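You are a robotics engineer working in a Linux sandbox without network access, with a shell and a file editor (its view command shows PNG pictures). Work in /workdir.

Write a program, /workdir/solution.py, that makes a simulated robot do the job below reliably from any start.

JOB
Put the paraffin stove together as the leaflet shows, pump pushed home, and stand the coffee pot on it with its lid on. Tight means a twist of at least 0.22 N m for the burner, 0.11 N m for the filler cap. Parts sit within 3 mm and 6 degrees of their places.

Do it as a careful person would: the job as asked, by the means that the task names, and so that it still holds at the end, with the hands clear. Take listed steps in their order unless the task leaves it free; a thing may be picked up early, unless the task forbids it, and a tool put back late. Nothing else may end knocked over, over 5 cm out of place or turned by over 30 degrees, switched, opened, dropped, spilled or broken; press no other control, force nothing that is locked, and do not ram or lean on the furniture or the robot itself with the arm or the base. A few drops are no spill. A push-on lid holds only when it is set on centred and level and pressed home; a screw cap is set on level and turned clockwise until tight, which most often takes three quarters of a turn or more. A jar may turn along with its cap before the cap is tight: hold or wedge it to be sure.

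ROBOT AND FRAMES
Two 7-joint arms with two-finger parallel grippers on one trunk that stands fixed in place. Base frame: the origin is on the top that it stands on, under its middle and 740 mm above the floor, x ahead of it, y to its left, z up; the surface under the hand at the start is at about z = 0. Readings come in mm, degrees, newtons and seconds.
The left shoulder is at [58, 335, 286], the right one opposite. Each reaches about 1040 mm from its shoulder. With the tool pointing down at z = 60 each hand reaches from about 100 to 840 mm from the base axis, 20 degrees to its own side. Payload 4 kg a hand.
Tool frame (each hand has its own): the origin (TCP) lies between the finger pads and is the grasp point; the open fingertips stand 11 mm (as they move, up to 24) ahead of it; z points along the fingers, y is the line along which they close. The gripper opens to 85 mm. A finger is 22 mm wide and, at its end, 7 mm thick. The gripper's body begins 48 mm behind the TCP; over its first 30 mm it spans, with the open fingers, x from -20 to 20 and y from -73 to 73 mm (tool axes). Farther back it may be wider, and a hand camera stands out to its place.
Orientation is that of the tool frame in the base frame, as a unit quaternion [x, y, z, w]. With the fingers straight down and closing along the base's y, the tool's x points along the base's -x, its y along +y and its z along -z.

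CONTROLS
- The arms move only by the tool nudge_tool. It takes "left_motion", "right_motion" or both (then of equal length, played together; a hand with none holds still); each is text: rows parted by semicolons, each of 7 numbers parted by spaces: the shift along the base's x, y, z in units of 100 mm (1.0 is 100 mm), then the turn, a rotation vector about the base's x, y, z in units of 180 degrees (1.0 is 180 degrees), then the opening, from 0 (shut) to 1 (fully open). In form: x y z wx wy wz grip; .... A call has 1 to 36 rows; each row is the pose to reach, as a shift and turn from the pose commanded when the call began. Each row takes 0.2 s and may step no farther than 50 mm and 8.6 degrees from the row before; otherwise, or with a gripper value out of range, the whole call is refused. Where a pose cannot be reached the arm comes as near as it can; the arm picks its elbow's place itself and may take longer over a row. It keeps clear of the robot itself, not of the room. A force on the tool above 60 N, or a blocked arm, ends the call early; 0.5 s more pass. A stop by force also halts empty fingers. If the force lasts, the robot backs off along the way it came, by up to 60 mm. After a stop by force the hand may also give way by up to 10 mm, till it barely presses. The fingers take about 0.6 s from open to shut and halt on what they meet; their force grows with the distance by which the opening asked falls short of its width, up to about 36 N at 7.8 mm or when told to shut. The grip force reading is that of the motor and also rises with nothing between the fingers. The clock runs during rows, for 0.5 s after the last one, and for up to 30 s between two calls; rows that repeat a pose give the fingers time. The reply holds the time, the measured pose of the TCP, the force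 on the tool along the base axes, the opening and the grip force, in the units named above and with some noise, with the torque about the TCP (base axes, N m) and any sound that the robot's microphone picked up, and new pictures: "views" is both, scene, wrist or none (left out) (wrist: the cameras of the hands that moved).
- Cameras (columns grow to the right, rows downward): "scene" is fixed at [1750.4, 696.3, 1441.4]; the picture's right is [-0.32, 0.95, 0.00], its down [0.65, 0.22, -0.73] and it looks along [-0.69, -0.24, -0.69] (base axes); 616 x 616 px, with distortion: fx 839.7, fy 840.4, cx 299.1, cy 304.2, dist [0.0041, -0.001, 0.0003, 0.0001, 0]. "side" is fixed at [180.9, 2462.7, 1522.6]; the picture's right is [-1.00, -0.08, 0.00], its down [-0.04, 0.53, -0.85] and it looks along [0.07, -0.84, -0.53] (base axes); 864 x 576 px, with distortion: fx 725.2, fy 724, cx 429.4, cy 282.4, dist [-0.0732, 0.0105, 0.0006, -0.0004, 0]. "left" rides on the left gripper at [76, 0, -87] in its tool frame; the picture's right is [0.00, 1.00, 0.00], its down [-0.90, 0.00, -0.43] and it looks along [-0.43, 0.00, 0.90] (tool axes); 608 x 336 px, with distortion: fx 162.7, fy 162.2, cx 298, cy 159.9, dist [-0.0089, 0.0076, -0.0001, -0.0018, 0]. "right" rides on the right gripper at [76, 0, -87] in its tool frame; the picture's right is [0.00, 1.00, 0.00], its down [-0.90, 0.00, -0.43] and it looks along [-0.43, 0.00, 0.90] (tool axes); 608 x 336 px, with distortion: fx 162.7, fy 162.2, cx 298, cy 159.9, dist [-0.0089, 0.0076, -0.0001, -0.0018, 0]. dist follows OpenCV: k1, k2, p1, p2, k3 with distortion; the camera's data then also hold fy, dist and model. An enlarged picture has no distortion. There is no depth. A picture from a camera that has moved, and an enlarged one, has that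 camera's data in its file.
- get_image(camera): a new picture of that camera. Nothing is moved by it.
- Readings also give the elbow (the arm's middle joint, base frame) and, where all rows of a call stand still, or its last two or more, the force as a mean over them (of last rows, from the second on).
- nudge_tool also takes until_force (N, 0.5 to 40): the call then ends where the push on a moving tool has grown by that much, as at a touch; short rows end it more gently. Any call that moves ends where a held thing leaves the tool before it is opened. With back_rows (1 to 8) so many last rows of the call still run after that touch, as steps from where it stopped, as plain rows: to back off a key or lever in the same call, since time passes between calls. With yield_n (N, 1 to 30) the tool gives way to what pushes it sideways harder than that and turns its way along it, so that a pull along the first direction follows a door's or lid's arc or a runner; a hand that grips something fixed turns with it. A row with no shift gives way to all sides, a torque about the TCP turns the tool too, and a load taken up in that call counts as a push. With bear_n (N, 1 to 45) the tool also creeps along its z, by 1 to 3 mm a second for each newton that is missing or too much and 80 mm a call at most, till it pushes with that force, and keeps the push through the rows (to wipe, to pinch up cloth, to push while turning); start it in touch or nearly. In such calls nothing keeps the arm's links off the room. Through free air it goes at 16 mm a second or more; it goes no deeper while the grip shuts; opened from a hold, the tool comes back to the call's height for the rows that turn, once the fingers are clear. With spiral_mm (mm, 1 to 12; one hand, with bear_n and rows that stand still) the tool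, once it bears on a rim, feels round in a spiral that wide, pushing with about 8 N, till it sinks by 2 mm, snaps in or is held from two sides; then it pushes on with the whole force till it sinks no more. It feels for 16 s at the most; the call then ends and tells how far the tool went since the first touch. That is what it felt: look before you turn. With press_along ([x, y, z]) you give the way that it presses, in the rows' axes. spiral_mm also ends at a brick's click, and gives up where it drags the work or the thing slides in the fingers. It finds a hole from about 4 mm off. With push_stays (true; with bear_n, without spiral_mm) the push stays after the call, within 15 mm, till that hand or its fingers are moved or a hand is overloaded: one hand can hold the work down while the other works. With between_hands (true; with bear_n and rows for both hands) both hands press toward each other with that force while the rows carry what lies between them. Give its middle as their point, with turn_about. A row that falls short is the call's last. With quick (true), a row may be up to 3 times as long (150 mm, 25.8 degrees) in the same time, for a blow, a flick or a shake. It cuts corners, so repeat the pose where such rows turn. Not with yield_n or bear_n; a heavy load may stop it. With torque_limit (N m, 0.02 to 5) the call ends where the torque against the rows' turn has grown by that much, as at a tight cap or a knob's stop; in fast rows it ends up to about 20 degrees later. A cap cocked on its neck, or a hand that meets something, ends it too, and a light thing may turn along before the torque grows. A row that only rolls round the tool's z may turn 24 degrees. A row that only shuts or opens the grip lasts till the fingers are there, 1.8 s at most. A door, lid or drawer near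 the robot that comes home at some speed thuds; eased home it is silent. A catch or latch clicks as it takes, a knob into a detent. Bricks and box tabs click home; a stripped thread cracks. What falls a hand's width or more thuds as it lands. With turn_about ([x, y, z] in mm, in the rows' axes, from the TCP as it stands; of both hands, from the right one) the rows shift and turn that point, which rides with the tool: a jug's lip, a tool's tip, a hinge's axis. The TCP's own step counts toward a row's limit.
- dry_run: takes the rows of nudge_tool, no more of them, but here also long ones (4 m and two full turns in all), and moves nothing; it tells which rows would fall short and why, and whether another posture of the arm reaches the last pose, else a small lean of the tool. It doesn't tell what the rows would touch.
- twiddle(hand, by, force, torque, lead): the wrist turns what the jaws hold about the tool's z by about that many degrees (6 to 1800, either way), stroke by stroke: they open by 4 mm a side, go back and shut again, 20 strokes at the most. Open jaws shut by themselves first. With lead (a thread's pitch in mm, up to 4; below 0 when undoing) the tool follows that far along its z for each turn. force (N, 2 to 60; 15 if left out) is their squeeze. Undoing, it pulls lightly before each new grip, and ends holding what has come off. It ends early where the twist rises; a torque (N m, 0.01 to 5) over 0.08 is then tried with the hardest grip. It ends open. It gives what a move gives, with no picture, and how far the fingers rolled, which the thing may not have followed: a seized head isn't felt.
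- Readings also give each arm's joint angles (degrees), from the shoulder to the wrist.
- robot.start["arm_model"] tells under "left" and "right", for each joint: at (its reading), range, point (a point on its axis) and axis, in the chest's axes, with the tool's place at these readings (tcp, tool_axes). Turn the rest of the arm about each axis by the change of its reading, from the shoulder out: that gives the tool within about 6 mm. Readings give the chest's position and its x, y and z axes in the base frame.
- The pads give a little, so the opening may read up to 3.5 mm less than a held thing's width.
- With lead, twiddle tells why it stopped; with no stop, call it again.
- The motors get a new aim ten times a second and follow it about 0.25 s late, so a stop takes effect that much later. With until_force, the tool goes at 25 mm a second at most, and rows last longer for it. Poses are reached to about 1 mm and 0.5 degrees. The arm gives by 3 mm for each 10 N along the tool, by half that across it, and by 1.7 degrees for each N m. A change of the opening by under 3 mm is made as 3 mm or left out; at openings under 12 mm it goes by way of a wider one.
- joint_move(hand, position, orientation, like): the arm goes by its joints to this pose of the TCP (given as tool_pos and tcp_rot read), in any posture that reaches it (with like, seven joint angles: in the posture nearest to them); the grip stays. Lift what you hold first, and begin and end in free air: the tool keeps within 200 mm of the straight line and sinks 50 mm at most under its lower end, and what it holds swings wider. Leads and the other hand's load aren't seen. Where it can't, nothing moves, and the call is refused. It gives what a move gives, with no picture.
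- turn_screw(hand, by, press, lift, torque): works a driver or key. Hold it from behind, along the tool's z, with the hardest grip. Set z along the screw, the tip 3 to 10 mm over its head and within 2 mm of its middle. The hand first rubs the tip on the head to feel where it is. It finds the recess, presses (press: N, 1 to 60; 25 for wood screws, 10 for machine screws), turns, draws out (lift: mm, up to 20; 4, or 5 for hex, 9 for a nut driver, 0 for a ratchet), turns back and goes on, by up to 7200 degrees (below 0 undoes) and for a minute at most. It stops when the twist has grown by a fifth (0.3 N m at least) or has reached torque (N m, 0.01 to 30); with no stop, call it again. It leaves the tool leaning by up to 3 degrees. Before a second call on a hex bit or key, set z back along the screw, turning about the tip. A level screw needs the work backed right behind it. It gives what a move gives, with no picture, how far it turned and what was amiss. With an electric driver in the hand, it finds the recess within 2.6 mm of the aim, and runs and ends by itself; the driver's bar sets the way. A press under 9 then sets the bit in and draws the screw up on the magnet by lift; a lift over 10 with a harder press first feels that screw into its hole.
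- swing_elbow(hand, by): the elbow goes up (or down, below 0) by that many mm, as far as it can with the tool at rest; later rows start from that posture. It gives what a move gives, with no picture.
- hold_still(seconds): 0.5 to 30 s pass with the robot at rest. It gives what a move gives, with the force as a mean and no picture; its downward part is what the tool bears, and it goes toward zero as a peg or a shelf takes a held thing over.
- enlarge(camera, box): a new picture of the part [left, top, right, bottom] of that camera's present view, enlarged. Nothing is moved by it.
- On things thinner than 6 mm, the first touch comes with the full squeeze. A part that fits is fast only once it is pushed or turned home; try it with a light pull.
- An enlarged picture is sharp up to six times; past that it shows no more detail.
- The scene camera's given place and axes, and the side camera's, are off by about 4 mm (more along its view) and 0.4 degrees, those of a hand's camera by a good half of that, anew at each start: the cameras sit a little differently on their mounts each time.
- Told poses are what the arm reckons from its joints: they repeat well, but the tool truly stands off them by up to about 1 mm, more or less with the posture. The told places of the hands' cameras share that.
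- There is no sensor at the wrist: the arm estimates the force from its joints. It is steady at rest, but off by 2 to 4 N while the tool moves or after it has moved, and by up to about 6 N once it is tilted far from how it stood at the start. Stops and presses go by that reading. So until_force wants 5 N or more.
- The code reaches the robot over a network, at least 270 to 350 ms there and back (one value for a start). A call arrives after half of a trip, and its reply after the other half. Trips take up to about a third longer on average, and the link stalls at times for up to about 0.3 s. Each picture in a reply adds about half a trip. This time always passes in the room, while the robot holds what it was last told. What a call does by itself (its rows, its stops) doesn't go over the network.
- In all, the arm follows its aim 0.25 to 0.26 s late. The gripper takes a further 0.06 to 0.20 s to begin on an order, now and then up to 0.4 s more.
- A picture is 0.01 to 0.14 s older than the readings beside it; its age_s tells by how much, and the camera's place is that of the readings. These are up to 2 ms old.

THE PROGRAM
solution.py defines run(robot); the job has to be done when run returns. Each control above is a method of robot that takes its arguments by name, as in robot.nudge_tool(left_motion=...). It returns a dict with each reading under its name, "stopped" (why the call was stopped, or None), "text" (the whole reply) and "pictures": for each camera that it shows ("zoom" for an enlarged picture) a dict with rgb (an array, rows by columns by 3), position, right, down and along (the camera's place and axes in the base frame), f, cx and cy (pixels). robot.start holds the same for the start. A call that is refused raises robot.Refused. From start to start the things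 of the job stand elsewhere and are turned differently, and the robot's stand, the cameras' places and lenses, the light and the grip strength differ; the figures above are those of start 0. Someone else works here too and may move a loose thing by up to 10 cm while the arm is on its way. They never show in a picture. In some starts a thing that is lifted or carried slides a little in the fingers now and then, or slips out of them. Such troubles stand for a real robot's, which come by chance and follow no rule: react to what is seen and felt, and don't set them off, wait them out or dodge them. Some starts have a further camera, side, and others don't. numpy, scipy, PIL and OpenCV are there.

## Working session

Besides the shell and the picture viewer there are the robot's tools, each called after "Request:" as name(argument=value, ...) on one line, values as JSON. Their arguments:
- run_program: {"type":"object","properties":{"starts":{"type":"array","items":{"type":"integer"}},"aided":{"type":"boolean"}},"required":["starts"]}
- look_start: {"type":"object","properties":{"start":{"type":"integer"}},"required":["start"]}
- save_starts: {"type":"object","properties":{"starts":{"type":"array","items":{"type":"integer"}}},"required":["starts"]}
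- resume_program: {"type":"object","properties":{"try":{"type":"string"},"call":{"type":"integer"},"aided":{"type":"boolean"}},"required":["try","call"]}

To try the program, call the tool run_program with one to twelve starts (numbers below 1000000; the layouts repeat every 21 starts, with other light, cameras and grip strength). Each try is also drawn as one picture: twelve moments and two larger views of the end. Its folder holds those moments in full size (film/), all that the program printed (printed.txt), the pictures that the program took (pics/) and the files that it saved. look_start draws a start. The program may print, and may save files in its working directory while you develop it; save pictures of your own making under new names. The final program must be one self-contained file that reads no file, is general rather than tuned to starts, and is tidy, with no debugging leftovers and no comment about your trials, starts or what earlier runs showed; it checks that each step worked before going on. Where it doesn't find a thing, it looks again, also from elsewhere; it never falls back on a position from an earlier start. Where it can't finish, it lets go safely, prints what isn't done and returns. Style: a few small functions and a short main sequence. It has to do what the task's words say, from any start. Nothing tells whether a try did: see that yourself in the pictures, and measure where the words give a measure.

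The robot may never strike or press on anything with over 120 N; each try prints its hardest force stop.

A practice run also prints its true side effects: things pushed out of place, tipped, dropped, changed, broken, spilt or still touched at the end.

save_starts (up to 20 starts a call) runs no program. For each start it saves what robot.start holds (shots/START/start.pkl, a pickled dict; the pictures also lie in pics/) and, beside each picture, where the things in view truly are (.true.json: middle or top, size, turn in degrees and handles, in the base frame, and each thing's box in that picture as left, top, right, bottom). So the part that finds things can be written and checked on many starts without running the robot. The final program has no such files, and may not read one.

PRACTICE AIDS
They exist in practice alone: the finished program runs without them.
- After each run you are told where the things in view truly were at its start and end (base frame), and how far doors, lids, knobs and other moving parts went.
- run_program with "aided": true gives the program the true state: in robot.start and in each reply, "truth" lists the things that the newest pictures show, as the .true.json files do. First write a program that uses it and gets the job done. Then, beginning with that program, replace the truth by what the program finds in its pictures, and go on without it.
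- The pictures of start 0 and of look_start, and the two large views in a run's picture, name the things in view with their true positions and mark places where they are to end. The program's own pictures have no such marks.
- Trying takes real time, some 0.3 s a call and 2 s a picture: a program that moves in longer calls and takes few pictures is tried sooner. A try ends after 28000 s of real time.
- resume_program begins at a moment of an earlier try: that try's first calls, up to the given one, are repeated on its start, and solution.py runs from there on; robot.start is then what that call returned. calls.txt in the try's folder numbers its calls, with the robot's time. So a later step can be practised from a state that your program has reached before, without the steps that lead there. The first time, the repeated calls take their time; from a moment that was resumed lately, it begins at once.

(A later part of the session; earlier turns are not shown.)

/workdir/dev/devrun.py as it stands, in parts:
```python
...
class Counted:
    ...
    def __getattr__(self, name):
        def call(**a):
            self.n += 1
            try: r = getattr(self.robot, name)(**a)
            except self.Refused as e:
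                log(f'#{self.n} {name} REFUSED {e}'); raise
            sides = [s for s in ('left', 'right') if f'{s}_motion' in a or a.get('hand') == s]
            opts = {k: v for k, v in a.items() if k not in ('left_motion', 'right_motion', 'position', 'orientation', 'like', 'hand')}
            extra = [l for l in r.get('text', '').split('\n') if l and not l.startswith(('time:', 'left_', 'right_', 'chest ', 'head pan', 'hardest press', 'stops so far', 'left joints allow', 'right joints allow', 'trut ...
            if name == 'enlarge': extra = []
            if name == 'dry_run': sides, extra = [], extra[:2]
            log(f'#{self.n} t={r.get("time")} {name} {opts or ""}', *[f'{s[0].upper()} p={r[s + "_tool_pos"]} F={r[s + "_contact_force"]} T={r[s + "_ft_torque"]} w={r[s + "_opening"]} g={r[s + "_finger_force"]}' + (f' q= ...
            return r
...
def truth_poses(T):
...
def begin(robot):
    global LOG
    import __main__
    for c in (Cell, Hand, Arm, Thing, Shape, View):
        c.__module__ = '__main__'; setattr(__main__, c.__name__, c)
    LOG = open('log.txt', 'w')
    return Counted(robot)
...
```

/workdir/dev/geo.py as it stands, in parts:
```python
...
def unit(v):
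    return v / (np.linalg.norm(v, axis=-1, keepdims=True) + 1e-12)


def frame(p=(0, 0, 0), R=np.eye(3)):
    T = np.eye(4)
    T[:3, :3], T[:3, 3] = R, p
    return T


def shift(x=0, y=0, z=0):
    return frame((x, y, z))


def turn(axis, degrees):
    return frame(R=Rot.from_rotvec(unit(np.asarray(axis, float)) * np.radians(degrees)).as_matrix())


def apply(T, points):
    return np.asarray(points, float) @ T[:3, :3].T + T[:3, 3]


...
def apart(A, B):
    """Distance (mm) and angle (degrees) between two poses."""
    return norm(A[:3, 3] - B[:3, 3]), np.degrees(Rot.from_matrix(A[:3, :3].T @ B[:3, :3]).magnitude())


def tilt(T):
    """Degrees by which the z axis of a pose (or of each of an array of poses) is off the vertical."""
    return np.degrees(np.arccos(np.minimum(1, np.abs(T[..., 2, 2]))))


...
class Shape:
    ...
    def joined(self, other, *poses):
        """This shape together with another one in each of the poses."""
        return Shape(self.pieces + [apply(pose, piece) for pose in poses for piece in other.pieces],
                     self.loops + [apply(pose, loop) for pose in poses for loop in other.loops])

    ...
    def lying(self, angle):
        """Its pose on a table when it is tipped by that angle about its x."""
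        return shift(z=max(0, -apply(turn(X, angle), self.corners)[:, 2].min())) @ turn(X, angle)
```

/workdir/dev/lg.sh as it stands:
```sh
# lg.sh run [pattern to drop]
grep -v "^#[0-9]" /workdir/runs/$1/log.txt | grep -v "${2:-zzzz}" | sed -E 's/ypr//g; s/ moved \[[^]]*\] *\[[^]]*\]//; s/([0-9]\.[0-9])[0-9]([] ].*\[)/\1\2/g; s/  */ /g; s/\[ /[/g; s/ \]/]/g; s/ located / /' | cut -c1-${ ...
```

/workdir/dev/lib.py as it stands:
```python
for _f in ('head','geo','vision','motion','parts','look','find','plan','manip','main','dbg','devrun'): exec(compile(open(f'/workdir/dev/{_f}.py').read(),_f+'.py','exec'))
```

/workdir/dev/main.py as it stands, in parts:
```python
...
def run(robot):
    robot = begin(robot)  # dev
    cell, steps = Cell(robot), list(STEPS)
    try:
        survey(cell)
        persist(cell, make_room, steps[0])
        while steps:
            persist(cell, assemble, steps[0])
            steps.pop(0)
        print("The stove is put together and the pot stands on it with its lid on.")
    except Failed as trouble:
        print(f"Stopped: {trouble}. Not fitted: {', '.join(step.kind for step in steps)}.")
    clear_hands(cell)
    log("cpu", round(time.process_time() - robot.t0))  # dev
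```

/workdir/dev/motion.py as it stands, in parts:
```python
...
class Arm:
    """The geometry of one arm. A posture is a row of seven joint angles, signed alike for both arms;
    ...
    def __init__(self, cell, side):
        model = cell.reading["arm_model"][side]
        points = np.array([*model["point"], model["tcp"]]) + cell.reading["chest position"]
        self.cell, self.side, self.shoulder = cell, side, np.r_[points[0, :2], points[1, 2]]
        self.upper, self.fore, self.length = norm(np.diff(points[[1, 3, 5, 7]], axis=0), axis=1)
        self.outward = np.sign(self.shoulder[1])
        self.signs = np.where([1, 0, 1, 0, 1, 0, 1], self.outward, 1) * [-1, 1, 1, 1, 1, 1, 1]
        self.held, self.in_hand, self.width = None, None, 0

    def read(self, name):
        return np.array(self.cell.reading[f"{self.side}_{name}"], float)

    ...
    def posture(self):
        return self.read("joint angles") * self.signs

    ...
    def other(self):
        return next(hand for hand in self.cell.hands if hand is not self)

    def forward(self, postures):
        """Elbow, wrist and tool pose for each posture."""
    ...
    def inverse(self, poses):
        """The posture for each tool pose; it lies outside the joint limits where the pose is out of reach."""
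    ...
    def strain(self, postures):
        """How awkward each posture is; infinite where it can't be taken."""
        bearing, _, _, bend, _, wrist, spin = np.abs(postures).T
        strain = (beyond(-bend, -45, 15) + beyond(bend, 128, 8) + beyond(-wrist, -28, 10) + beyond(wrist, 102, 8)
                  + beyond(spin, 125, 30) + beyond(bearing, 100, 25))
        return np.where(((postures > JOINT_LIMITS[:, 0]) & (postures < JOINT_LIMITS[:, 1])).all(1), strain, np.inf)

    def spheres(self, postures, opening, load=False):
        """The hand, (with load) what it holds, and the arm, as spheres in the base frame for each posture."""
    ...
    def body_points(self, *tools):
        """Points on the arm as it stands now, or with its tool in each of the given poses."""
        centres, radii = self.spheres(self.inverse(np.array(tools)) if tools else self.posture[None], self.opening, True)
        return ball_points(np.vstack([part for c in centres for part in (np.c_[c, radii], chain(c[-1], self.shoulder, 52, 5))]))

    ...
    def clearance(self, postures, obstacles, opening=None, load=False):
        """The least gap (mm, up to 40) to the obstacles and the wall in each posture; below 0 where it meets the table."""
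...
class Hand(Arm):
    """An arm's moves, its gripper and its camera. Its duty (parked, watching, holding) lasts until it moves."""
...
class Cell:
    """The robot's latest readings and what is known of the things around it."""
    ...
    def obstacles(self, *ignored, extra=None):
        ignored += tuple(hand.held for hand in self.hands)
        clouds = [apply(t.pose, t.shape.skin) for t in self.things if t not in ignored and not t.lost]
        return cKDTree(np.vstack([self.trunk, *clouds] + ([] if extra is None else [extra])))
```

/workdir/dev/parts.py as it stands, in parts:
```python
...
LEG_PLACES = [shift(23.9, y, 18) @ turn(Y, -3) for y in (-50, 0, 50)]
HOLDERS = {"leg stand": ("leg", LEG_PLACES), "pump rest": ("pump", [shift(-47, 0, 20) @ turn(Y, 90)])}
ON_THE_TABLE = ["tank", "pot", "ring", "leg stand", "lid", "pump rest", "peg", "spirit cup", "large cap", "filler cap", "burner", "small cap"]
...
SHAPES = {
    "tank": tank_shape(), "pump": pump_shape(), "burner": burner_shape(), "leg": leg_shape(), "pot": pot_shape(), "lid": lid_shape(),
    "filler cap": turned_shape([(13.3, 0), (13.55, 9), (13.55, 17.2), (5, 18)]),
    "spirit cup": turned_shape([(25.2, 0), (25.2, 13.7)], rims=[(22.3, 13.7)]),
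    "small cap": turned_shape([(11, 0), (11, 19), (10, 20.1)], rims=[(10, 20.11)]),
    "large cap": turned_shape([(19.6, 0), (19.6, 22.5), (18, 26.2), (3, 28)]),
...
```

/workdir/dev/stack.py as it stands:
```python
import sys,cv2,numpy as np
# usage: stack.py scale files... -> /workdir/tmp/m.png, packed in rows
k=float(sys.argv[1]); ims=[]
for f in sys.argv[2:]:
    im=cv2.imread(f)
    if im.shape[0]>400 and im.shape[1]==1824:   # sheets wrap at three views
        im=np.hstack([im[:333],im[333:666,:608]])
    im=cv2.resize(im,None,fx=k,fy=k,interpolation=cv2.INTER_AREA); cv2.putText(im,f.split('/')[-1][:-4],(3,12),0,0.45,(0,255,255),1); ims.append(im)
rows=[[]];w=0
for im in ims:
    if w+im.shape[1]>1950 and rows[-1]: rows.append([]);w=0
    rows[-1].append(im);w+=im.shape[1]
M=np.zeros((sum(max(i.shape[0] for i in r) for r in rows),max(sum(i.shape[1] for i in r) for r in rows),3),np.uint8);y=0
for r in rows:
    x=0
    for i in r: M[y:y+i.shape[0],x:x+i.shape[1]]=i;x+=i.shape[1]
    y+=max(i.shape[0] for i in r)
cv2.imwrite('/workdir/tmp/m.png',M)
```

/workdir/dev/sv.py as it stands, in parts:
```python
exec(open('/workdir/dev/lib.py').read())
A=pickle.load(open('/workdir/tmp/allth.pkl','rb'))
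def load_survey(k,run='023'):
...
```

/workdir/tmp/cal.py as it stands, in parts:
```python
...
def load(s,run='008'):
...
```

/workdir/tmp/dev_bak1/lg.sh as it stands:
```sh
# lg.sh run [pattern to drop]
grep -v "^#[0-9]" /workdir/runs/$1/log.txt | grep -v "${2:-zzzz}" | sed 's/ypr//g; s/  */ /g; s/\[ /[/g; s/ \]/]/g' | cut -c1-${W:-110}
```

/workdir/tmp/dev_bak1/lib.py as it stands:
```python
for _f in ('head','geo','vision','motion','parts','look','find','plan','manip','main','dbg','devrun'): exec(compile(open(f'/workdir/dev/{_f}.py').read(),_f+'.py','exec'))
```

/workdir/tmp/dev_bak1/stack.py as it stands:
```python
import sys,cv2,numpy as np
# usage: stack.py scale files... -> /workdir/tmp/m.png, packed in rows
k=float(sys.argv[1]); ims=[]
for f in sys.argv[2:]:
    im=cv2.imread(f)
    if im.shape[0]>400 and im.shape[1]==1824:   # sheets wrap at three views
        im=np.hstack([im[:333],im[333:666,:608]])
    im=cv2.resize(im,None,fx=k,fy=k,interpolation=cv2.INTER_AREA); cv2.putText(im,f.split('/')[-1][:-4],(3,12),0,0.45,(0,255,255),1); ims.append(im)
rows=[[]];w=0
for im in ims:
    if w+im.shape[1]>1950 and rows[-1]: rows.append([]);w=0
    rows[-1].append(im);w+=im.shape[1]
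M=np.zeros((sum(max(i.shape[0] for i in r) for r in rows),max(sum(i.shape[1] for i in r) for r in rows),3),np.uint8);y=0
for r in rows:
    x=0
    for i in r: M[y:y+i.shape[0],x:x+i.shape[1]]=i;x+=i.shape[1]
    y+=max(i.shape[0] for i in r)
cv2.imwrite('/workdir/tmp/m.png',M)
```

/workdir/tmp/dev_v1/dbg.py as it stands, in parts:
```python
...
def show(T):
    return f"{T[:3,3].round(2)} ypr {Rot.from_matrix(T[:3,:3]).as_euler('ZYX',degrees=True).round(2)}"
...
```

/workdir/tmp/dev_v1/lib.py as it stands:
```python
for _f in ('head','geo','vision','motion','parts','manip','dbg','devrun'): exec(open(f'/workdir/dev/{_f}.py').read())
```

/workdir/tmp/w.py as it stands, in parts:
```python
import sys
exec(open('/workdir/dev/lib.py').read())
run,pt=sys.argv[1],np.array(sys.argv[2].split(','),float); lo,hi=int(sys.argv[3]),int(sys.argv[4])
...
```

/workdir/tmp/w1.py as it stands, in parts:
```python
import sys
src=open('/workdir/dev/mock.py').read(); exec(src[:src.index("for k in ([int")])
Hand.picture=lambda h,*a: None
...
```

```bash
cd /workdir && for s in 42 44 47; do echo == $s; W=130 sh dev/lg.sh 025_start$s "twiddled\|push \|votes\|detect" | sed -n '/###### ring/,/###### lid/p' | cut -c1-90 | head -36; done; sed -n '/###### ring/,/###### pot/p' runs/025_start44/log.txt | grep nudge | tail -7 | cut -c1-170;  ls runs/025_start44/fit*ring*
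```

```text
== 42
###### ring
plan ring left 0.5 grasp 0 first 0.2 None
 ring 0.7 [644.47 503.88 0.71] [42.93 0. 0.] [0.73 0.73 0.72 0.72]
 tank 0.5 [401.81 165.16 -0.62] [-132.17 -0. -0.] [0.5 0.5 0.44 0.47]
 ring 0.4 [402. 165.72 221.37] [3.1 0.54 0.] [0.46 0.43 0.49 0.4]
 tank 0.5 [401.91 165.41 -0.45] [-132.32 -0. -0.] [0.5 0.5 0.46 0.49]
 ring 0.4 [401.29 166.12 192.47] [3.27 -0.16 -0.33] [0.49 0.47 0.31 0.23]
 lowered -0.63
 tank 0.4 [402. 165.32 -0.2] [-132.23 -0. -0.] [0.46 0.46 0.3 0.44]
 ring 0.5 [403.36 165.2 178.47] [-132.04 0. -0.19] [0.42 0.58 0.47 0.57]
== ring off 3.0 mm 0.2 deg [-0.8 1.08 2.67] [0.19 0. -0.18]
!!!! FAILED the ring doesn't sit in its place
###### ring
plan ring left 0.6 grasp 0 first 0.3 None
 ring 0.7 [403. 164.27 175.88] [-132.95 0. -0.19] [0.74 0.74 0.74 0.33]
 tank 0.5 [402.35 164.08 0.34] [-131.65 -0. -0.] [0.52 0.52 0.52 0.49]
 ring 0.4 [401.41 165.01 225.84] [-12.19 0.64 1.1] [0.43 0.43 0.39 0.24]
 tank 0.5 [402.2 163.96 0.45] [-131.56 -0. -0.] [0.5 0.5 0.29 0.36]
 ring 0.3 [402.06 165.13 191.92] [-10.99 -0.19 -0.29] [0.39 0.39 0.31 0.32]
 lowered 1.62
 tank 0.4 [402.08 164.08 0.38] [-131.46 -0. -0.] [0.47 0.47 0.29 0.29]
 ring 0.4 [401.91 164.42 177.18] [-131.4 0.04 -0.6] [0.48 0.41 0.42 0.49]
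== ring off 0.9 mm 0.6 deg [-0.1 -0.36 0.81] [0.06 0.04 -0.59]
###### pot
plan pot left 0.7 grasp 45 first 0.3 None
 pot 0.5 [79.56 -124.51 0.73] [42.63 0. 0.] [0.57 0.57 0.56 0.57]
 ring 0.6 [402.69 166.26 176.86] [-130.59 -0. -0.] [0.61 0.61 0.61 0.61]
 pot 0.5 [402.82 164.25 230.3] [-131.82 -0.7 0.19] [0.5 0.45 0.46 0.5]
 ring 0.6 [402.57 166.29 176.3] [-130.9 -0. -0.] [0.6 0.6 0.6 0.31]
 pot 0.4 [402.02 166.58 196.7] [-130.89 -0.14 -0.1] [0.49 0.49 0.47 0.44]
 lowered 1.39
 ring 0.5 [403.1 166.53 176.11] [-129.22 -0. -0.] [0.59 0.59 0.58 0.28]
 pot 0.5 [403.3 167.06 187.33] [-130.81 0.11 0.19] [0.5 0.5 0.51 0.31]
== pot off 1.3 mm 1.6 deg [-0.5 -0.18 1.22] [-1.6 0.11 0.19]
###### lid
== 44
###### ring
plan ring left 0.5 grasp 9 first 0.2 None
 ring 0.7 [193.88 -96.72 -0.2] [-134.06 0. 0.] [0.72 0.72 0.24 0.71]
 tank 0.4 [478.18 180.68 -0.02] [0.01 0. 0.] [0.48 0.48 0.46 0.45]
 ring 0.4 [477.57 179.52 227.56] [149.69 0.3 -0.83] [0.49 0.49 0.32 0.25]
 tank 0.5 [478.16 180.71 0.43] [0.02 0. 0.] [0.5 0.5 0.46 0.39]
 ring 0.5 [477.63 181. 191.59] [150.13 0.37 0.03] [0.54 0.54 0.44 0.53]
 lowered 1.99
 tank 0.4 [478.85 180.64 0.09] [-0.11 0. 0.] [0.46 0.46 0.41 0.42]
 ring 0.6 [479.9 180.44 177.65] [-0.08 -0.82 0.01] [0.6 0.6 0.6 0.6]
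== ring off 1.9 mm 0.8 deg [1.0 -0.19 1.56] [0.02 -0.83 0.01]
###### pot
plan pot left 0.7 grasp 135 first 0.3 None
 pot 0.5 [671.47 656.88 0.12] [59.08 -0. -0.] [0.58 0.58 0.45 0.46]
 ring 0.4 [479.34 180.77 178.39] [1.76 0. 0.] [0.45 0.45 0.47 0.34]
 pot 0.4 [479.97 179.7 230.76] [-0.57 0.53 0.09] [0.48 0.49 0.29 0.36]
 ring 0.5 [479.59 181.24 176.77] [1.72 0. 0.] [0.58 0.58 0.39 0.58]
 pot 0.5 [480.87 181.68 197.2] [1.76 -0.97 0.13] [0.5 0.5 0.29 0.35]
 lowered 0.07
 ring 0.6 [480.73 181.99 176.6] [1.07 0. 0.] [0.6 0.59 0.3 0.47]
 pot 0.4 [480.8 181.7 187.15] [1.93 -0.26 0.43] [0.49 0.49 0.44 0.4]
== pot off 0.9 mm 1.0 deg [0.0 -0.29 0.55] [0.86 -0.26 0.43]
###### lid
== 47
###### ring
plan ring left 0.5 grasp 0 first 0.2 None
 ring 0.7 [680.96 469.16 -0.04] [50.98 0. -0.] [0.7 0.7 0.38 0.48]
 tank 0.5 [370.7 169.66 -0.2] [-141.55 -0. 0.] [0.5 0.5 0.5 0.38]
 ring 0.4 [371.81 171.18 221.2] [-66.78 0.26 -0.61] [0.46 0.4 0.48 0.32]
 tank 0.5 [370.63 169.76 0.2] [-141.56 -0. 0.] [0.53 0.53 0.36 0.47]
 ring 0.4 [370.56 170.01 191.18] [-66.68 -0.23 -0.48] [0.43 0.35 0.4 0.27]
 lowered -3.13
 tank 0.5 [370.65 169.49 0.49] [-141.54 -0. 0.] [0.5 0.5 0.4 0.33]
 ring 0.6 [370.02 169.02 177.42] [-141.17 0.38 -0.87] [0.61 0.61 0.43 0.61]
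== ring off 1.2 mm 1.0 deg [0.7 -0.01 0.93] [0.37 0.38 -0.88]
###### pot
plan pot left 0.7 grasp 135 first 0.3 None
 pot 0.6 [86.42 -143.03 0.25] [139.42 0. 0.] [0.61 0.61 0.45 0.44]
!!!! FAILED the pot is not where it was
cpu 350
#618 t=1666.7 nudge_tool  L p=[235.3, -136.6, 83.6] F=[-0.2, -2.1, -2.5] T=[0.33, 0.0, -0.22] w=47.7 g=39.6 
#629 t=1695.3 nudge_tool  L p=[450.4, 132.8, 212.7] F=[0.4, -0.7, -1.7] T=[-0.06, 0.08, 0.09] w=47.7 g=39.0 
#634 t=1702.2 nudge_tool  L p=[451.2, 132.7, 209.2] F=[-0.8, -2.0, -1.5] T=[0.17, -0.08, 0.11] w=47.7 g=39.9 
#635 t=1705.0 nudge_tool {'until_force': 9} L p=[451.1, 132.3, 199.5] F=[-0.4, -1.1, -1.4] T=[0.27, -0.16, 0.04] w=47.7 g=39.5 stopped in row 9 (left hand): the force on 
#636 t=1706.4 nudge_tool  L p=[451.3, 132.8, 199.6] F=[0.4, -0.6, -0.8] T=[0.07, -0.03, 0.02] w=67.5 g=0.0 
#637 t=1708.2 nudge_tool  L p=[451.1, 132.8, 269.2] F=[0.3, 0.3, 1.2] T=[-0.18, 0.07, -0.17] w=68.0 g=0.1 
#638 t=1709.3 nudge_tool  L p=[451.7, 131.9, 270.0] F=[-0.6, 0.8, 0.8] T=[-0.16, -0.03, -0.08] w=68.0 g=0.0 
runs/025_start44/fit005_ring.jpg
runs/025_start44/fit086_ring.jpg
runs/025_start44/fit088_ring.jpg
runs/025_start44/fit090_ring.jpg
runs/025_start44/fit092_ring.jpg
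runs/025_start44/fit094_ring.jpg
runs/025_start44/fit096_ring.jpg
runs/025_start44/fit098_ring.jpg
```

```bash
cd /workdir && python3 dev/stack.py 1.0 runs/025_start44/fit090_ring.jpg runs/025_start44/fit092_ring.jpg runs/025_start44/fit096_ring.jpg runs/025_start44/fit098_ring.jpg;  python3 - <<'E'
import cv2
im=cv2.imread('/workdir/tmp/m.png'); print(im.shape)
E
```

```text
(1332, 2432, 3)
```

View /workdir/tmp/m.png

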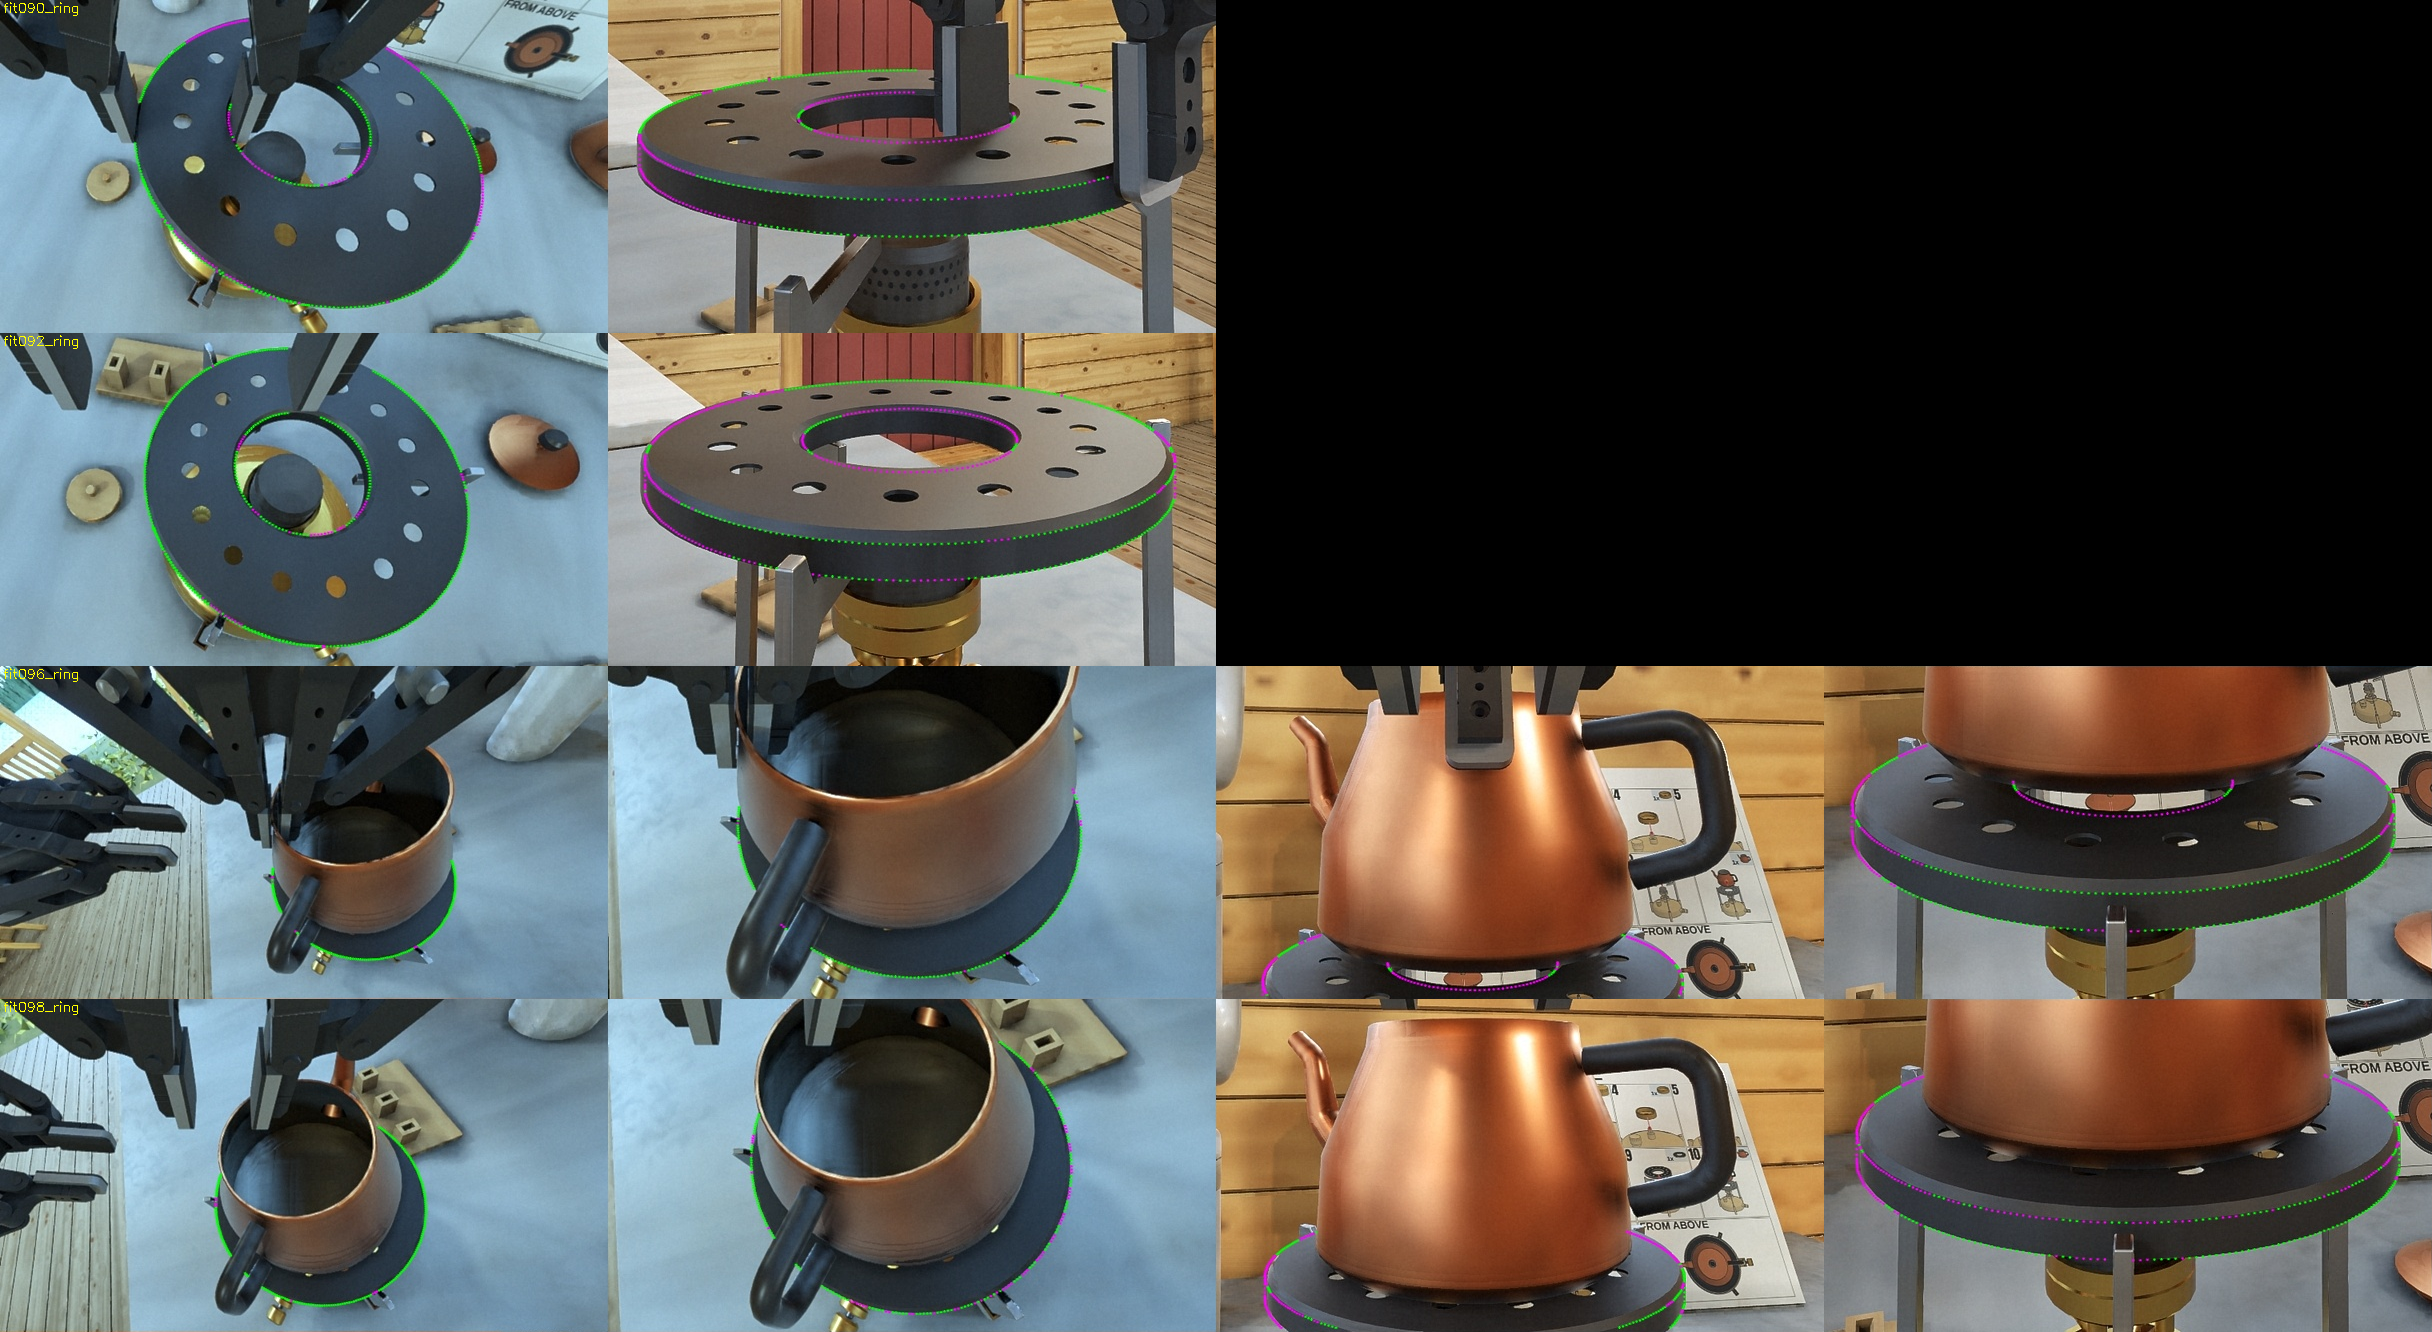

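```bash
cd /workdir
cp -r dev tmp/dev_bak2 && cat > dev/mock.py <<'E'
# kinematic mock of the whole program: python3 dev/mock.py [layouts]; layouts >= 21 are shuffled variants
import sys
exec(open('/workdir/dev/lib.py').read())
A=pickle.load(open('/workdir/tmp/allth.pkl','rb'))
V=os.environ.get('V')
class Mock:
    class Refused(Exception): pass
    def __init__(s,k):
        s.start=pickle.load(open(f'/workdir/shots/{k%21}/start.pkl','rb')); s.n=0; s.width={}; s.t0=0
    def put(s,h,q,w=None):
        T=h.forward(q[None])[2][0]
        r={f'{h.side}_tool_pos':T[:3,3],f'{h.side}_tcp_rot':Rot.from_matrix(T[:3,:3]).as_quat(),f'{h.side}_joint angles':q*h.signs,'stopped':None,f'{h.side}_contact_force':np.zeros(3)}
        if w is not None: r[f'{h.side}_opening']=w
        return r
    def hand(s,side): return [h for h in CELL[0].hands if h.side==side][0]
    def joint_move(s,hand,position,like,orientation):
        h=s.hand(hand); s.n+=1; return s.put(h,np.array(like)*h.signs)
    def nudge_tool(s,**a):
        side='left' if 'left_motion' in a else 'right'; h=s.hand(side); v=np.array(a[side+'_motion'].split(';')[-1].split(),float)
        T=frame(h.aim[:3,3]+100*v[:3],Rot.from_rotvec(v[3:6]*np.pi).as_matrix()@h.aim[:3,:3]); q=h.inverse(T[None])[0]
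        if apart(T,h.pose)[0]<.01 and apart(T,h.pose)[1]<.01: q=h.posture
        if not np.isfinite(h.strain(q[None])[0]): NOTE.append(f'ROW-OUT({side},{q.round().astype(int).tolist()})')
        return s.put(h,q,v[6]*85 if v[6]>0 else s.width.get(side,0))
    def twiddle(s,hand,**a): return dict(stopped='tight')
CELL=[None]; NOTE=[]; W={}
_init=Cell.__init__
def init(c,robot): _init(c,robot); CELL[0]=c
Cell.__init__=init
def begin(r): return r
def _close(hand,thing,tool,grasp,_c=close_on):
    hand.cell.robot.width[hand.side]=grasp.width; _c(hand,thing,tool,grasp)
close_on=_close
def locate(cell,thing,views,guess,*a,**k):
    thing.pose=guess@shift(*RNG.normal(0,.3,2)) if tilt(guess)<1 and not any(h.held is thing for h in cell.hands) else guess; return .6
def refine(shape,pose,*a,**k): return pose,1
def among_things(c,t,v): return v
def keep(*a): pass
class FV:
    def __init__(s,h): s.told=h.pose@h.camera; s.mount=h.mount
    pose=property(lambda s:s.told@s.mount)
    def clear(s,p): return np.ones(1,bool)
Hand.zoom=Hand.picture=lambda h,*a: FV(h)
Hand.mosaic=lambda h,p: [FV(h)]
def detect(cell,shape,rests,lookouts):
    for k in ('table','leaflet'):
        if shape is SHAPES[k]: return [W[k]]
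    t=[t for t in cell.things if t.shape is shape and t.lost][0]
    return [W[t.kind] if not getattr(t,'seen',0) and not setattr(t,'seen',1) and t.kind in ON_THE_TABLE else t.pose]
_gs=Hand.go_see
def gs(h,point,distance,slant,seen=(),ignored=(),across=0*X,busy=None):
    ok=_gs(h,point,distance,slant,seen,ignored,across,busy); r=unit((h.pose@h.camera)[:3,3]-point)
    if across.any() and (not ok or abs(r@across)>.6 or r[2]>.85): NOTE.append(f'[{np.degrees(np.arccos(r[2])):.0f},{abs(r@across):.1f}]' if ok else '[NO VIEW]')
    return ok
Hand.go_see=gs
_rt=Arm.route
def rt(h,goal):
    t=time.time(); w=_rt(h,goal)
    if w is None:
        NOTE.append('~')
        if V:
            ob=h.cell.obstacles(extra=h.other.body_points()); ends=np.array([h.posture,goal])
            print('   no route',NOTE[-3:],h.side,ends.round().astype(int).tolist(),'gaps',h.clearance(ends,ob,load=True).round(),'other',h.other.posture.round().astype(int),f'{time.time()-t:.0f}s')
    return w
Arm.route=rt
def log(*a):
    if a[0]=='trouble': NOTE.append(f'T{a[1]}')
    if a[0]=='plan': NOTE.append(f'{a[2][0].upper()}{a[3]}'+('' if a[-1] is None else '>')+('i' if a[1]=='leg' and a[5]<9 else ''))
    if a[0]=='######': NOTE.append('|'+a[1][:3])
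    if a[0]=='!!!! FAILED': NOTE.append(f'FAILED({a[1]})')
_print=print
def print(*a,**k):
    if str(a[0]).startswith('Stopped'): NOTE.append(a[0][:70].upper())
    elif not str(a[0]).startswith(('Trying','The stove')): _print(*a,**k)
def world(k):
    W.clear(); W.update(truth_poses(list(A[k%21].values())))
    if 'leaflet' not in W: W['leaflet']=W['peg']@shift(0,420)
    W['table']=W['peg']@shift(145,125)
    W['burner']=shift(*apply(W['burner'],29*Z)[:2])@turn(Z,RNG.uniform(0,360))@frame(apply(SHAPES['burner'].lying(68),29*Z)*[-1,-1,0])@SHAPES['burner'].lying(68) if k>=21 else BURNER.get(k,W['burner'])
    if k>=21:
        shapes={n:SHAPES[n].joined(SHAPES[HOLDERS[n][0]],*HOLDERS[n][1]) if n in HOLDERS else SHAPES[n] for n in ON_THE_TABLE+['leaflet']}
        trunk=Cell(Mock(k)).trunk
        for n in ON_THE_TABLE:
            if n=='peg': continue
            tree=cKDTree(np.vstack([trunk]+[apply(W[m],shapes[m].skin) for m in shapes if m!=n])[:,:2])
            for _ in range(30):
                c=frame(apply(W[n],shapes[n].middle)*[1,1,0]); T=shift(*RNG.normal(0,18,2))@c@turn(Z,RNG.uniform(-1,1)*{'tank':35,'leg stand':12,'pump rest':15}.get(n,180))@inv(c)@W[n]
                if tree.query(apply(T,shapes[n].skin)[:,:2])[0].min()>15: W[n]=T; break
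BURNER=pickle.load(open('/workdir/tmp/burners.pkl','rb')) if os.path.exists('/workdir/tmp/burners.pkl') else {}
if __name__=='__main__':
  for k in ([int(a) for a in sys.argv[1:]] or range(21)):
    t0=time.time(); RNG=np.random.default_rng(k); world(k); robot=Mock(k); NOTE.clear()
    run(robot)
    print(k,f'{time.time()-t0:.0f}s',robot.n,' '.join(NOTE),flush=True)
E
python3 - <<'E'
exec(open('/workdir/dev/lib.py').read())
A=pickle.load(open('/workdir/tmp/allth.pkl','rb'))
print(A[0]['burner']); print([ (k,[n for n in ('burner peg','stove leaflet','pump plunger','leg stand','burner') if n not in A[k]]) for k in A if any(n not in A[k] for n in ('burner peg','stove leaflet','pump plunger','burner'))])
E
(export OMP_NUM_THREADS=1 OPENBLAS_NUM_THREADS=1; V=1 python3 dev/mock.py 3 & V=1 python3 dev/mock.py 6; wait)
```

```text
{'name': 'burner', 'centre': [537.0, 418.0, 20.0], 'size': [48.0, 48.0, 58.0], 'yaw': 13.0, 'tilt': 68, 'foot_top_z': [-13.0, 53.0], 'box': [196, 143, 221, 166]}
[(12, ['stove leaflet']), (19, ['stove leaflet'])]
6 42s 226 T8.0 |pum R3.9 |fil R3.3 [55,0.6] [55,0.6] |spi R0.5 |bur L8.8> R2.3 |sma R1.3 |lar R0.7 |leg L0.4i |leg L2.4 |leg L0.3i |rin L0.5 |pot L0.7 |lid L0.5
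   no route ['~'] right [[-60, -5, 0, 60, 0, 105, 0], [133, 51, 0, 96, -53, 60, 142]] gaps [40. 40.] other [ 45  -5   0  60   0 105   0] 4s
   no route ['~', '~'] right [[-60, -5, 0, 60, 0, 105, 0], [138, 59, 0, 92, -58, 67, 151]] gaps [40. 40.] other [ 45  -5   0  60   0 105   0] 4s
   no route ['~', '~', '~'] right [[-60, -5, 0, 60, 0, 105, 0], [133, 51, 0, 96, -60, 68, -35]] gaps [40. 40.] other [ 45  -5   0  60   0 105   0] 3s
   no route ['~', '~', '~'] right [[-60, -5, 0, 60, 0, 105, 0], [138, 59, 0, 92, -63, 76, -28]] gaps [40. 40.] other [ 45  -5   0  60   0 105   0] 3s
   no route ['~', '~', '~'] right [[-60, -5, 0, 60, 0, 105, 0], [133, 51, 0, 96, -53, 60, 142]] gaps [40. 40.] other [ 45  -5   0  60   0 105   0] 3s
   no route ['~', '~', '~'] right [[-60, -5, 0, 60, 0, 105, 0], [138, 59, 0, 92, -58, 67, 151]] gaps [40. 40.] other [ 45  -5   0  60   0 105   0] 3s
   no route ['~', '~', '~'] right [[-60, -5, 0, 60, 0, 105, 0], [133, 51, 0, 96, -60, 68, -35]] gaps [40. 40.] other [ 45  -5   0  60   0 105   0] 2s
   no route ['~', '~', '~'] right [[-60, -5, 0, 60, 0, 105, 0], [138, 59, 0, 92, -63, 76, -28]] gaps [40. 40.] other [ 45  -5   0  60   0 105   0] 3s
   no route ['~', '~', '~'] left [[45, -5, 0, 60, 0, 105, 0], [-135, 27, 0, 125, 9, 62, 8]] gaps [40. 26.] other [-60  -5   0  60   0 105   0] 2s
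   no route ['~', '~', '~'] left [[-135, 27, 0, 125, 9, 62, 8], [-75, 17, 0, 117, 6, 50, 56]] gaps [26. 40.] other [-60  -5   0  60   0 105   0] 3s
   no route ['~', '~', '~'] left [[-135, 27, 0, 125, 9, 62, 8], [-75, 17, 0, 116, 5, 51, 42]] gaps [26. 40.] other [-60  -5   0  60   0 105   0] 3s
   no route ['~', '~', '~'] left [[-135, 27, 0, 125, 9, 62, 8], [-75, 17, 0, 116, 3, 51, 28]] gaps [26. 40.] other [-60  -5   0  60   0 105   0] 2s
   no route ['~', '~', '~'] left [[-135, 27, 0, 125, 9, 62, 8], [-75, 17, 0, 116, 2, 52, 14]] gaps [26. 38.] other [-60  -5   0  60   0 105   0] 2s
   no route ['~', '~', '~'] left [[-135, 27, 0, 125, 9, 62, 8], [-88, 33, 0, 96, 13, 74, 25]] gaps [26. 28.] other [-60  -5   0  60   0 105   0] 2s
   no route ['~', '~', '~'] left [[-135, 27, 0, 125, 9, 62, 8], [-84, 35, 0, 92, 9, 77, 17]] gaps [26. 35.] other [-60  -5   0  60   0 105   0] 2s
   no route ['~', '~', '~'] left [[-135, 27, 0, 125, 9, 62, 8], [-79, 36, 0, 89, 5, 79, 9]] gaps [26. 40.] other [-60  -5   0  60   0 105   0] 2s
   no route ['~', '~', '~'] left [[-135, 27, 0, 125, 9, 62, 8], [-75, 36, 0, 89, 0, 80, 0]] gaps [26. 40.] other [-60  -5   0  60   0 105   0] 2s
   no route ['~', '~', '~'] left [[-135, 27, 0, 125, 9, 62, 8], [45, -5, 0, 60, 0, 105, 0]] gaps [26. 40.] other [-60  -5   0  60   0 105   0] 3s
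   no route ['~', '~', '~'] left [[-135, 27, 0, 125, 9, 62, 8], [30, -5, 0, 60, 0, 105, 0]] gaps [26. 40.] other [-60  -5   0  60   0 105   0] 2s
   no route ['~', '~', '~'] left [[-135, 27, 0, 125, 9, 62, 8], [45, -5, 0, 60, 0, 105, 0]] gaps [26. 40.] other [-60  -5   0  60   0 105   0] 3s
   no route ['~', '~', '~'] left [[-135, 27, 0, 125, 9, 62, 8], [30, -5, 0, 60, 0, 105, 0]] gaps [26. 40.] other [-60  -5   0  60   0 105   0] 2s
   no route ['~', 'STOPPED: THE LEFT ARM FOUND NO WAY ASIDE. NOT FITTED: PUMP, FILLER CAP', '~'] left [[-135, 27, 0, 125, 9, 62, 8], [45, -5, 0, 60, 0, 105, 0]] gaps [26. 40.] other [-60  -5   0  60   0 105   0] 2s
   no route ['STOPPED: THE LEFT ARM FOUND NO WAY ASIDE. NOT FITTED: PUMP, FILLER CAP', '~', '~'] left [[-135, 27, 0, 125, 9, 62, 8], [30, -5, 0, 60, 0, 105, 0]] gaps [26. 40.] other [-60  -5   0  60   0 105   0] 2s
   no route ['~', '~', '~'] left [[-135, 27, 0, 125, 9, 62, 8], [45, -5, 0, 60, 0, 105, 0]] gaps [26. 40.] other [-60  -5   0  60   0 105   0] 2s
   no route ['~', '~', '~'] left [[-135, 27, 0, 125, 9, 62, 8], [30, -5, 0, 60, 0, 105, 0]] gaps [26. 40.] other [-60  -5   0  60   0 105   0] 2s
3 71s 75 ~ ~ ~ ~ ~ ~ ~ ~ ~ ~ ~ ~ ~ ~ ~ ~ ~ ~ ~ ~ ~ STOPPED: THE LEFT ARM FOUND NO WAY ASIDE. NOT FITTED: PUMP, FILLER CAP ~ ~ ~ ~
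```

```bash
cd /workdir && cat > tmp/t.py <<'E'
__name__='x'
exec(open('/workdir/dev/mock.py').read())
robot=Mock(4); cell=Cell(robot); L,R=cell.hands
print(robot.start['arm_model']['left']['range'])
q=np.array([82,71,0,31,16,108,4.])*L.signs; T=L.forward(q[None])[2][0]; print(show(T))
T[:3,3]=[227,-186.3,76.5]; q=L.inverse(T[None]); print(q)
cell.reading.update(robot.put(R,np.array([-55,-5,4,60,1,105,0.])*R.signs,71))
c,r=L.spheres(q,67)
for name,P in (('trunk',cell.trunk),('other',R.body_points())):
    d,i=cKDTree(P).query(c[0]); g=d-r; k=np.argsort(g)[:3]; print(name,[(j,g[j].round(),c[0][j].round(),r[j],P[i[j]].round()) for j in k])
E
python3 tmp/t.py; grep -B22 "REFUSED" runs/025_start44/log.txt | grep joint_move | cut -c1-170; grep -c "out of reach\|REFUSED" runs/02[45]*/log.txt; grep -h "out of reach\|REFUSED" runs/02[45]*/log.txt | grep -v "p=.22[67]" | cut -c1-330 | head; grep -h "joints allow" runs/025_start44/calls.txt | head -2
```

```text
[[-175.0, 175.0], [-126.0, 126.0], [-175.0, 175.0], [2.0, 145.0], [-175.0, 175.0], [-117.0, 117.0], [-175.0, 175.0]]
[ 217.42 -206.53  100.77] ypr [ -80.81   30.39 -164.2 ]
[[-80.97  68.43   0.    41.54  15.97 100.07   2.72]]
trunk [(np.int64(47), np.float64(19.0), array([ 176., -325.,  296.]), np.float64(48.0), array([ 110., -323.,  301.])), (np.int64(48), np.float64(21.0), array([ 168., -349.,  334.]), np.float64(48.0), array([ 103., -339.,  315.])), (np.int64(49), np.float64(25.0), array([ 159., -290.,  355.]), np.float64(52.0), array([  94., -318.,  323.]))]
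other [(np.int64(49), np.float64(8.0), array([ 159., -290.,  355.]), np.float64(52.0), array([ 102., -300.,  371.])), (np.int64(48), np.float64(15.0), array([ 168., -349.,  334.]), np.float64(48.0), array([ 109., -331.,  320.])), (np.int64(47), np.float64(19.0), array([ 176., -325.,  296.]), np.float64(48.0), array([ 110., -323.,  301.]))]
#236 t=625.9 joint_move  R p=[456.1, 135.4, 159.7] F=[-0.6, -0.3, -0.9] T=[0.23, -0.22, -0.04] w=26.4 g=40.0 q=[50, 48, 0, 60, 0, 72, 56] 
#237 t=627.0 joint_move  R p=[456.1, 135.5, 154.3] F=[-0.5, -0.2, 0.0] T=[0.12, -0.17, -0.1] w=26.4 g=39.7 q=[50, 48, 0, 60, 0, 72, 56] 
#238 t=631.8 joint_move  L p=[343.3, 272.0, 410.4] F=[1.7, -0.2, 0.4] T=[0.03, 0.29, -0.05] w=39.2 g=0.1 q=[6, -2, 0, 90, -5, 94, -30] 
#239 t=634.9 joint_move  L p=[98.7, 171.0, 265.8] F=[-0.2, -0.4, -1.1] T=[0.16, 0.05, 0.09] w=39.2 g=0.1 q=[31, 1, -27, 120, -10, 82, -60] 
#240 t=640.8 joint_move  L p=[351.9, 74.9, 211.9] F=[1.2, 0.5, 1.0] T=[-0.21, 0.24, 0.0] w=39.2 g=0.1 q=[80, 30, 1, 116, 55, 71, 34] 
#253 joint_move REFUSED it found no way there; nothing moved
runs/024_start43/log.txt:0
runs/024_start49/log.txt:0
runs/024_start53/log.txt:0
runs/025_start42/log.txt:0
runs/025_start44/log.txt:1
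runs/025_start45/log.txt:0
runs/025_start46/log.txt:31
runs/025_start47/log.txt:0
runs/025_start48/log.txt:6
runs/025_start50/log.txt:0
runs/025_start64/log.txt:1
runs/025_start74/log.txt:1
#253 joint_move REFUSED it found no way there; nothing moved
#361 t=984.9 nudge_tool  L p=[212.2, -228.3, 146.8] F=[-1.2, 1.4, -2.0] T=[-0.21, -0.1, 0.05] w=85.1 g=0.1 left hand out of reach, approached as far as the arm can: row 4 (row 4: joint 6 at its end (1 is at the shoulder); short by 6.0 mm and 1.0 degrees)
#362 t=985.9 nudge_tool  L p=[211.0, -228.0, 147.9] F=[0.2, 2.1, -1.3] T=[-0.35, 0.07, 0.15] w=85.1 g=0.0 left hand out of reach, approached as far as the arm can: row 1 (row 1: joint 6 at its end (1 is at the shoulder); short by 9.0 mm and 1.0 degrees)
#363 t=987.0 nudge_tool  L p=[211.1, -227.8, 149.6] F=[0.3, 3.7, -1.0] T=[-0.58, 0.03, 0.12] w=84.8 g=0.0 left hand out of reach, approached as far as the arm can: row 1 (row 1: joint 6 at its end (1 is at the shoulder); short by 8.0 mm and 1.0 degrees)
#426 t=1079.9 nudge_tool {'until_force': 12} L p=[228.8, -181.4, 70.9] F=[-1.3, 2.5, 0.3] T=[-0.52, -0.37, 0.06] w=66.7 g=0.0 left hand out of reach, approached as far as the arm can: row 1 (row 1: the arm would meet the other arm; short by 4.0 mm and 0.0 degrees)
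#432 t=1089.9 nudge_tool  L p=[212.0, -225.7, 145.0] F=[0.9, 2.8, -1.4] T=[-0.36, 0.07, 0.04] w=85.1 g=0.2 left hand out of reach, approached as far as the arm can: row 4 (row 4: joint 6 at its end (1 is at the shoulder); short by 8.0 mm and 0.0 degrees)
#433 t=1091.0 nudge_tool  L p=[211.3, -226.4, 146.7] F=[2.3, 3.2, -0.2] T=[-0.53, 0.24, 0.16] w=85.1 g=0.2 left hand out of reach, approached as far as the arm can: row 1 (row 1: joint 6 at its end (1 is at the shoulder); short by 9.0 mm and 0.0 degrees)
#434 t=1092.2 nudge_tool  L p=[210.2, -226.8, 150.2] F=[0.1, 3.3, -1.7] T=[-0.41, -0.09, 0.02] w=85.1 g=0.1 left hand out of reach, approached as far as the arm can: row 1 (row 1: joint 6 at its end (1 is at the shoulder); short by 7.0 mm and 0.0 degrees)
#495 t=1182.4 nudge_tool {'until_force': 12} L p=[228.4, -180.9, 69.5] F=[1.1, 2.6, 0.7] T=[-0.43, 0.07, 0.09] w=67.3 g=0.1 left hand out of reach, approached as far as the arm can: row 1 (row 1: the arm would meet the other arm; short by 4.0 mm and 0.0 degrees)
#502 t=1193.5 nudge_tool  L p=[211.6, -224.9, 144.6] F=[1.3, 0.6, -0.8] T=[-0.14, 0.16, 0.04] w=84.8 g=0.0 left hand out of reach, approached as far as the arm can: row 4 (row 4: joint 6 at its end (1 is at the shoulder); short by 8.0 mm and 0.0 degrees)
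```

```bash
cd /workdir && for s in 48 64 74; do grep -B2 "out of reach\|REFUSED" runs/025_start$s/log.txt | grep -v "located\|enlarge" | sed -E 's/F=.*g=[0-9.]+//; s/approached as far as the arm can//' | cut -c1-220 | head -12; done
```

```text
plan leg left inf grasp 0 first 0.3 None
!!!! FAILED neither hand can take the leg to its place
#506 t=1386.8 nudge_tool  L p=[348.7, 109.5, 535.3]  left hand out of reach, : row 1 (row 1: joint 6 at its end (1 is at the shoulder); short by 13.0 mm and 0.0 degrees)
#507 t=1387.8 nudge_tool  L p=[348.6, 109.4, 537.0]  left hand out of reach, : row 1 (row 1: joint 6 at its end (1 is at the shoulder); short by 13.0 mm and 0.0 degrees)
#508 t=1388.8 nudge_tool  L p=[348.6, 109.5, 538.0]  left hand out of reach, : row 1 (row 1: joint 6 at its end (1 is at the shoulder); short by 12.0 mm and 0.0 degrees)
--
plan leg left inf grasp 0 first 0.3 None
!!!! FAILED neither hand can take the leg to its place
#509 t=1390.0 nudge_tool  L p=[348.3, 109.5, 539.7]  left hand out of reach, : row 1 (row 1: joint 6 at its end (1 is at the shoulder); short by 13.0 mm and 0.0 degrees)
#510 t=1391.1 nudge_tool  L p=[348.3, 109.6, 540.7]  left hand out of reach, : row 1 (row 1: joint 6 at its end (1 is at the shoulder); short by 12.0 mm and 0.0 degrees)
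#511 t=1392.1 nudge_tool  L p=[348.4, 109.9, 542.4]  left hand out of reach, : row 1 (row 1: joint 6 at its end (1 is at the shoulder); short by 12.0 mm and 0.0 degrees)
#599 t=1555.3 nudge_tool  L p=[320.7, 143.5, 280.8]  
#600 t=1562.8 joint_move  L p=[357.5, 75.9, 259.9]  q=[39, 14, -1, 99, 0, 67, 52] 
#601 joint_move REFUSED it found no way there; nothing moved
!!!! FAILED the leg didn't go in
#692 t=1672.2 nudge_tool  L p=[342.2, 82.4, 282.1]  
#693 joint_move REFUSED it found no way there; nothing moved
```

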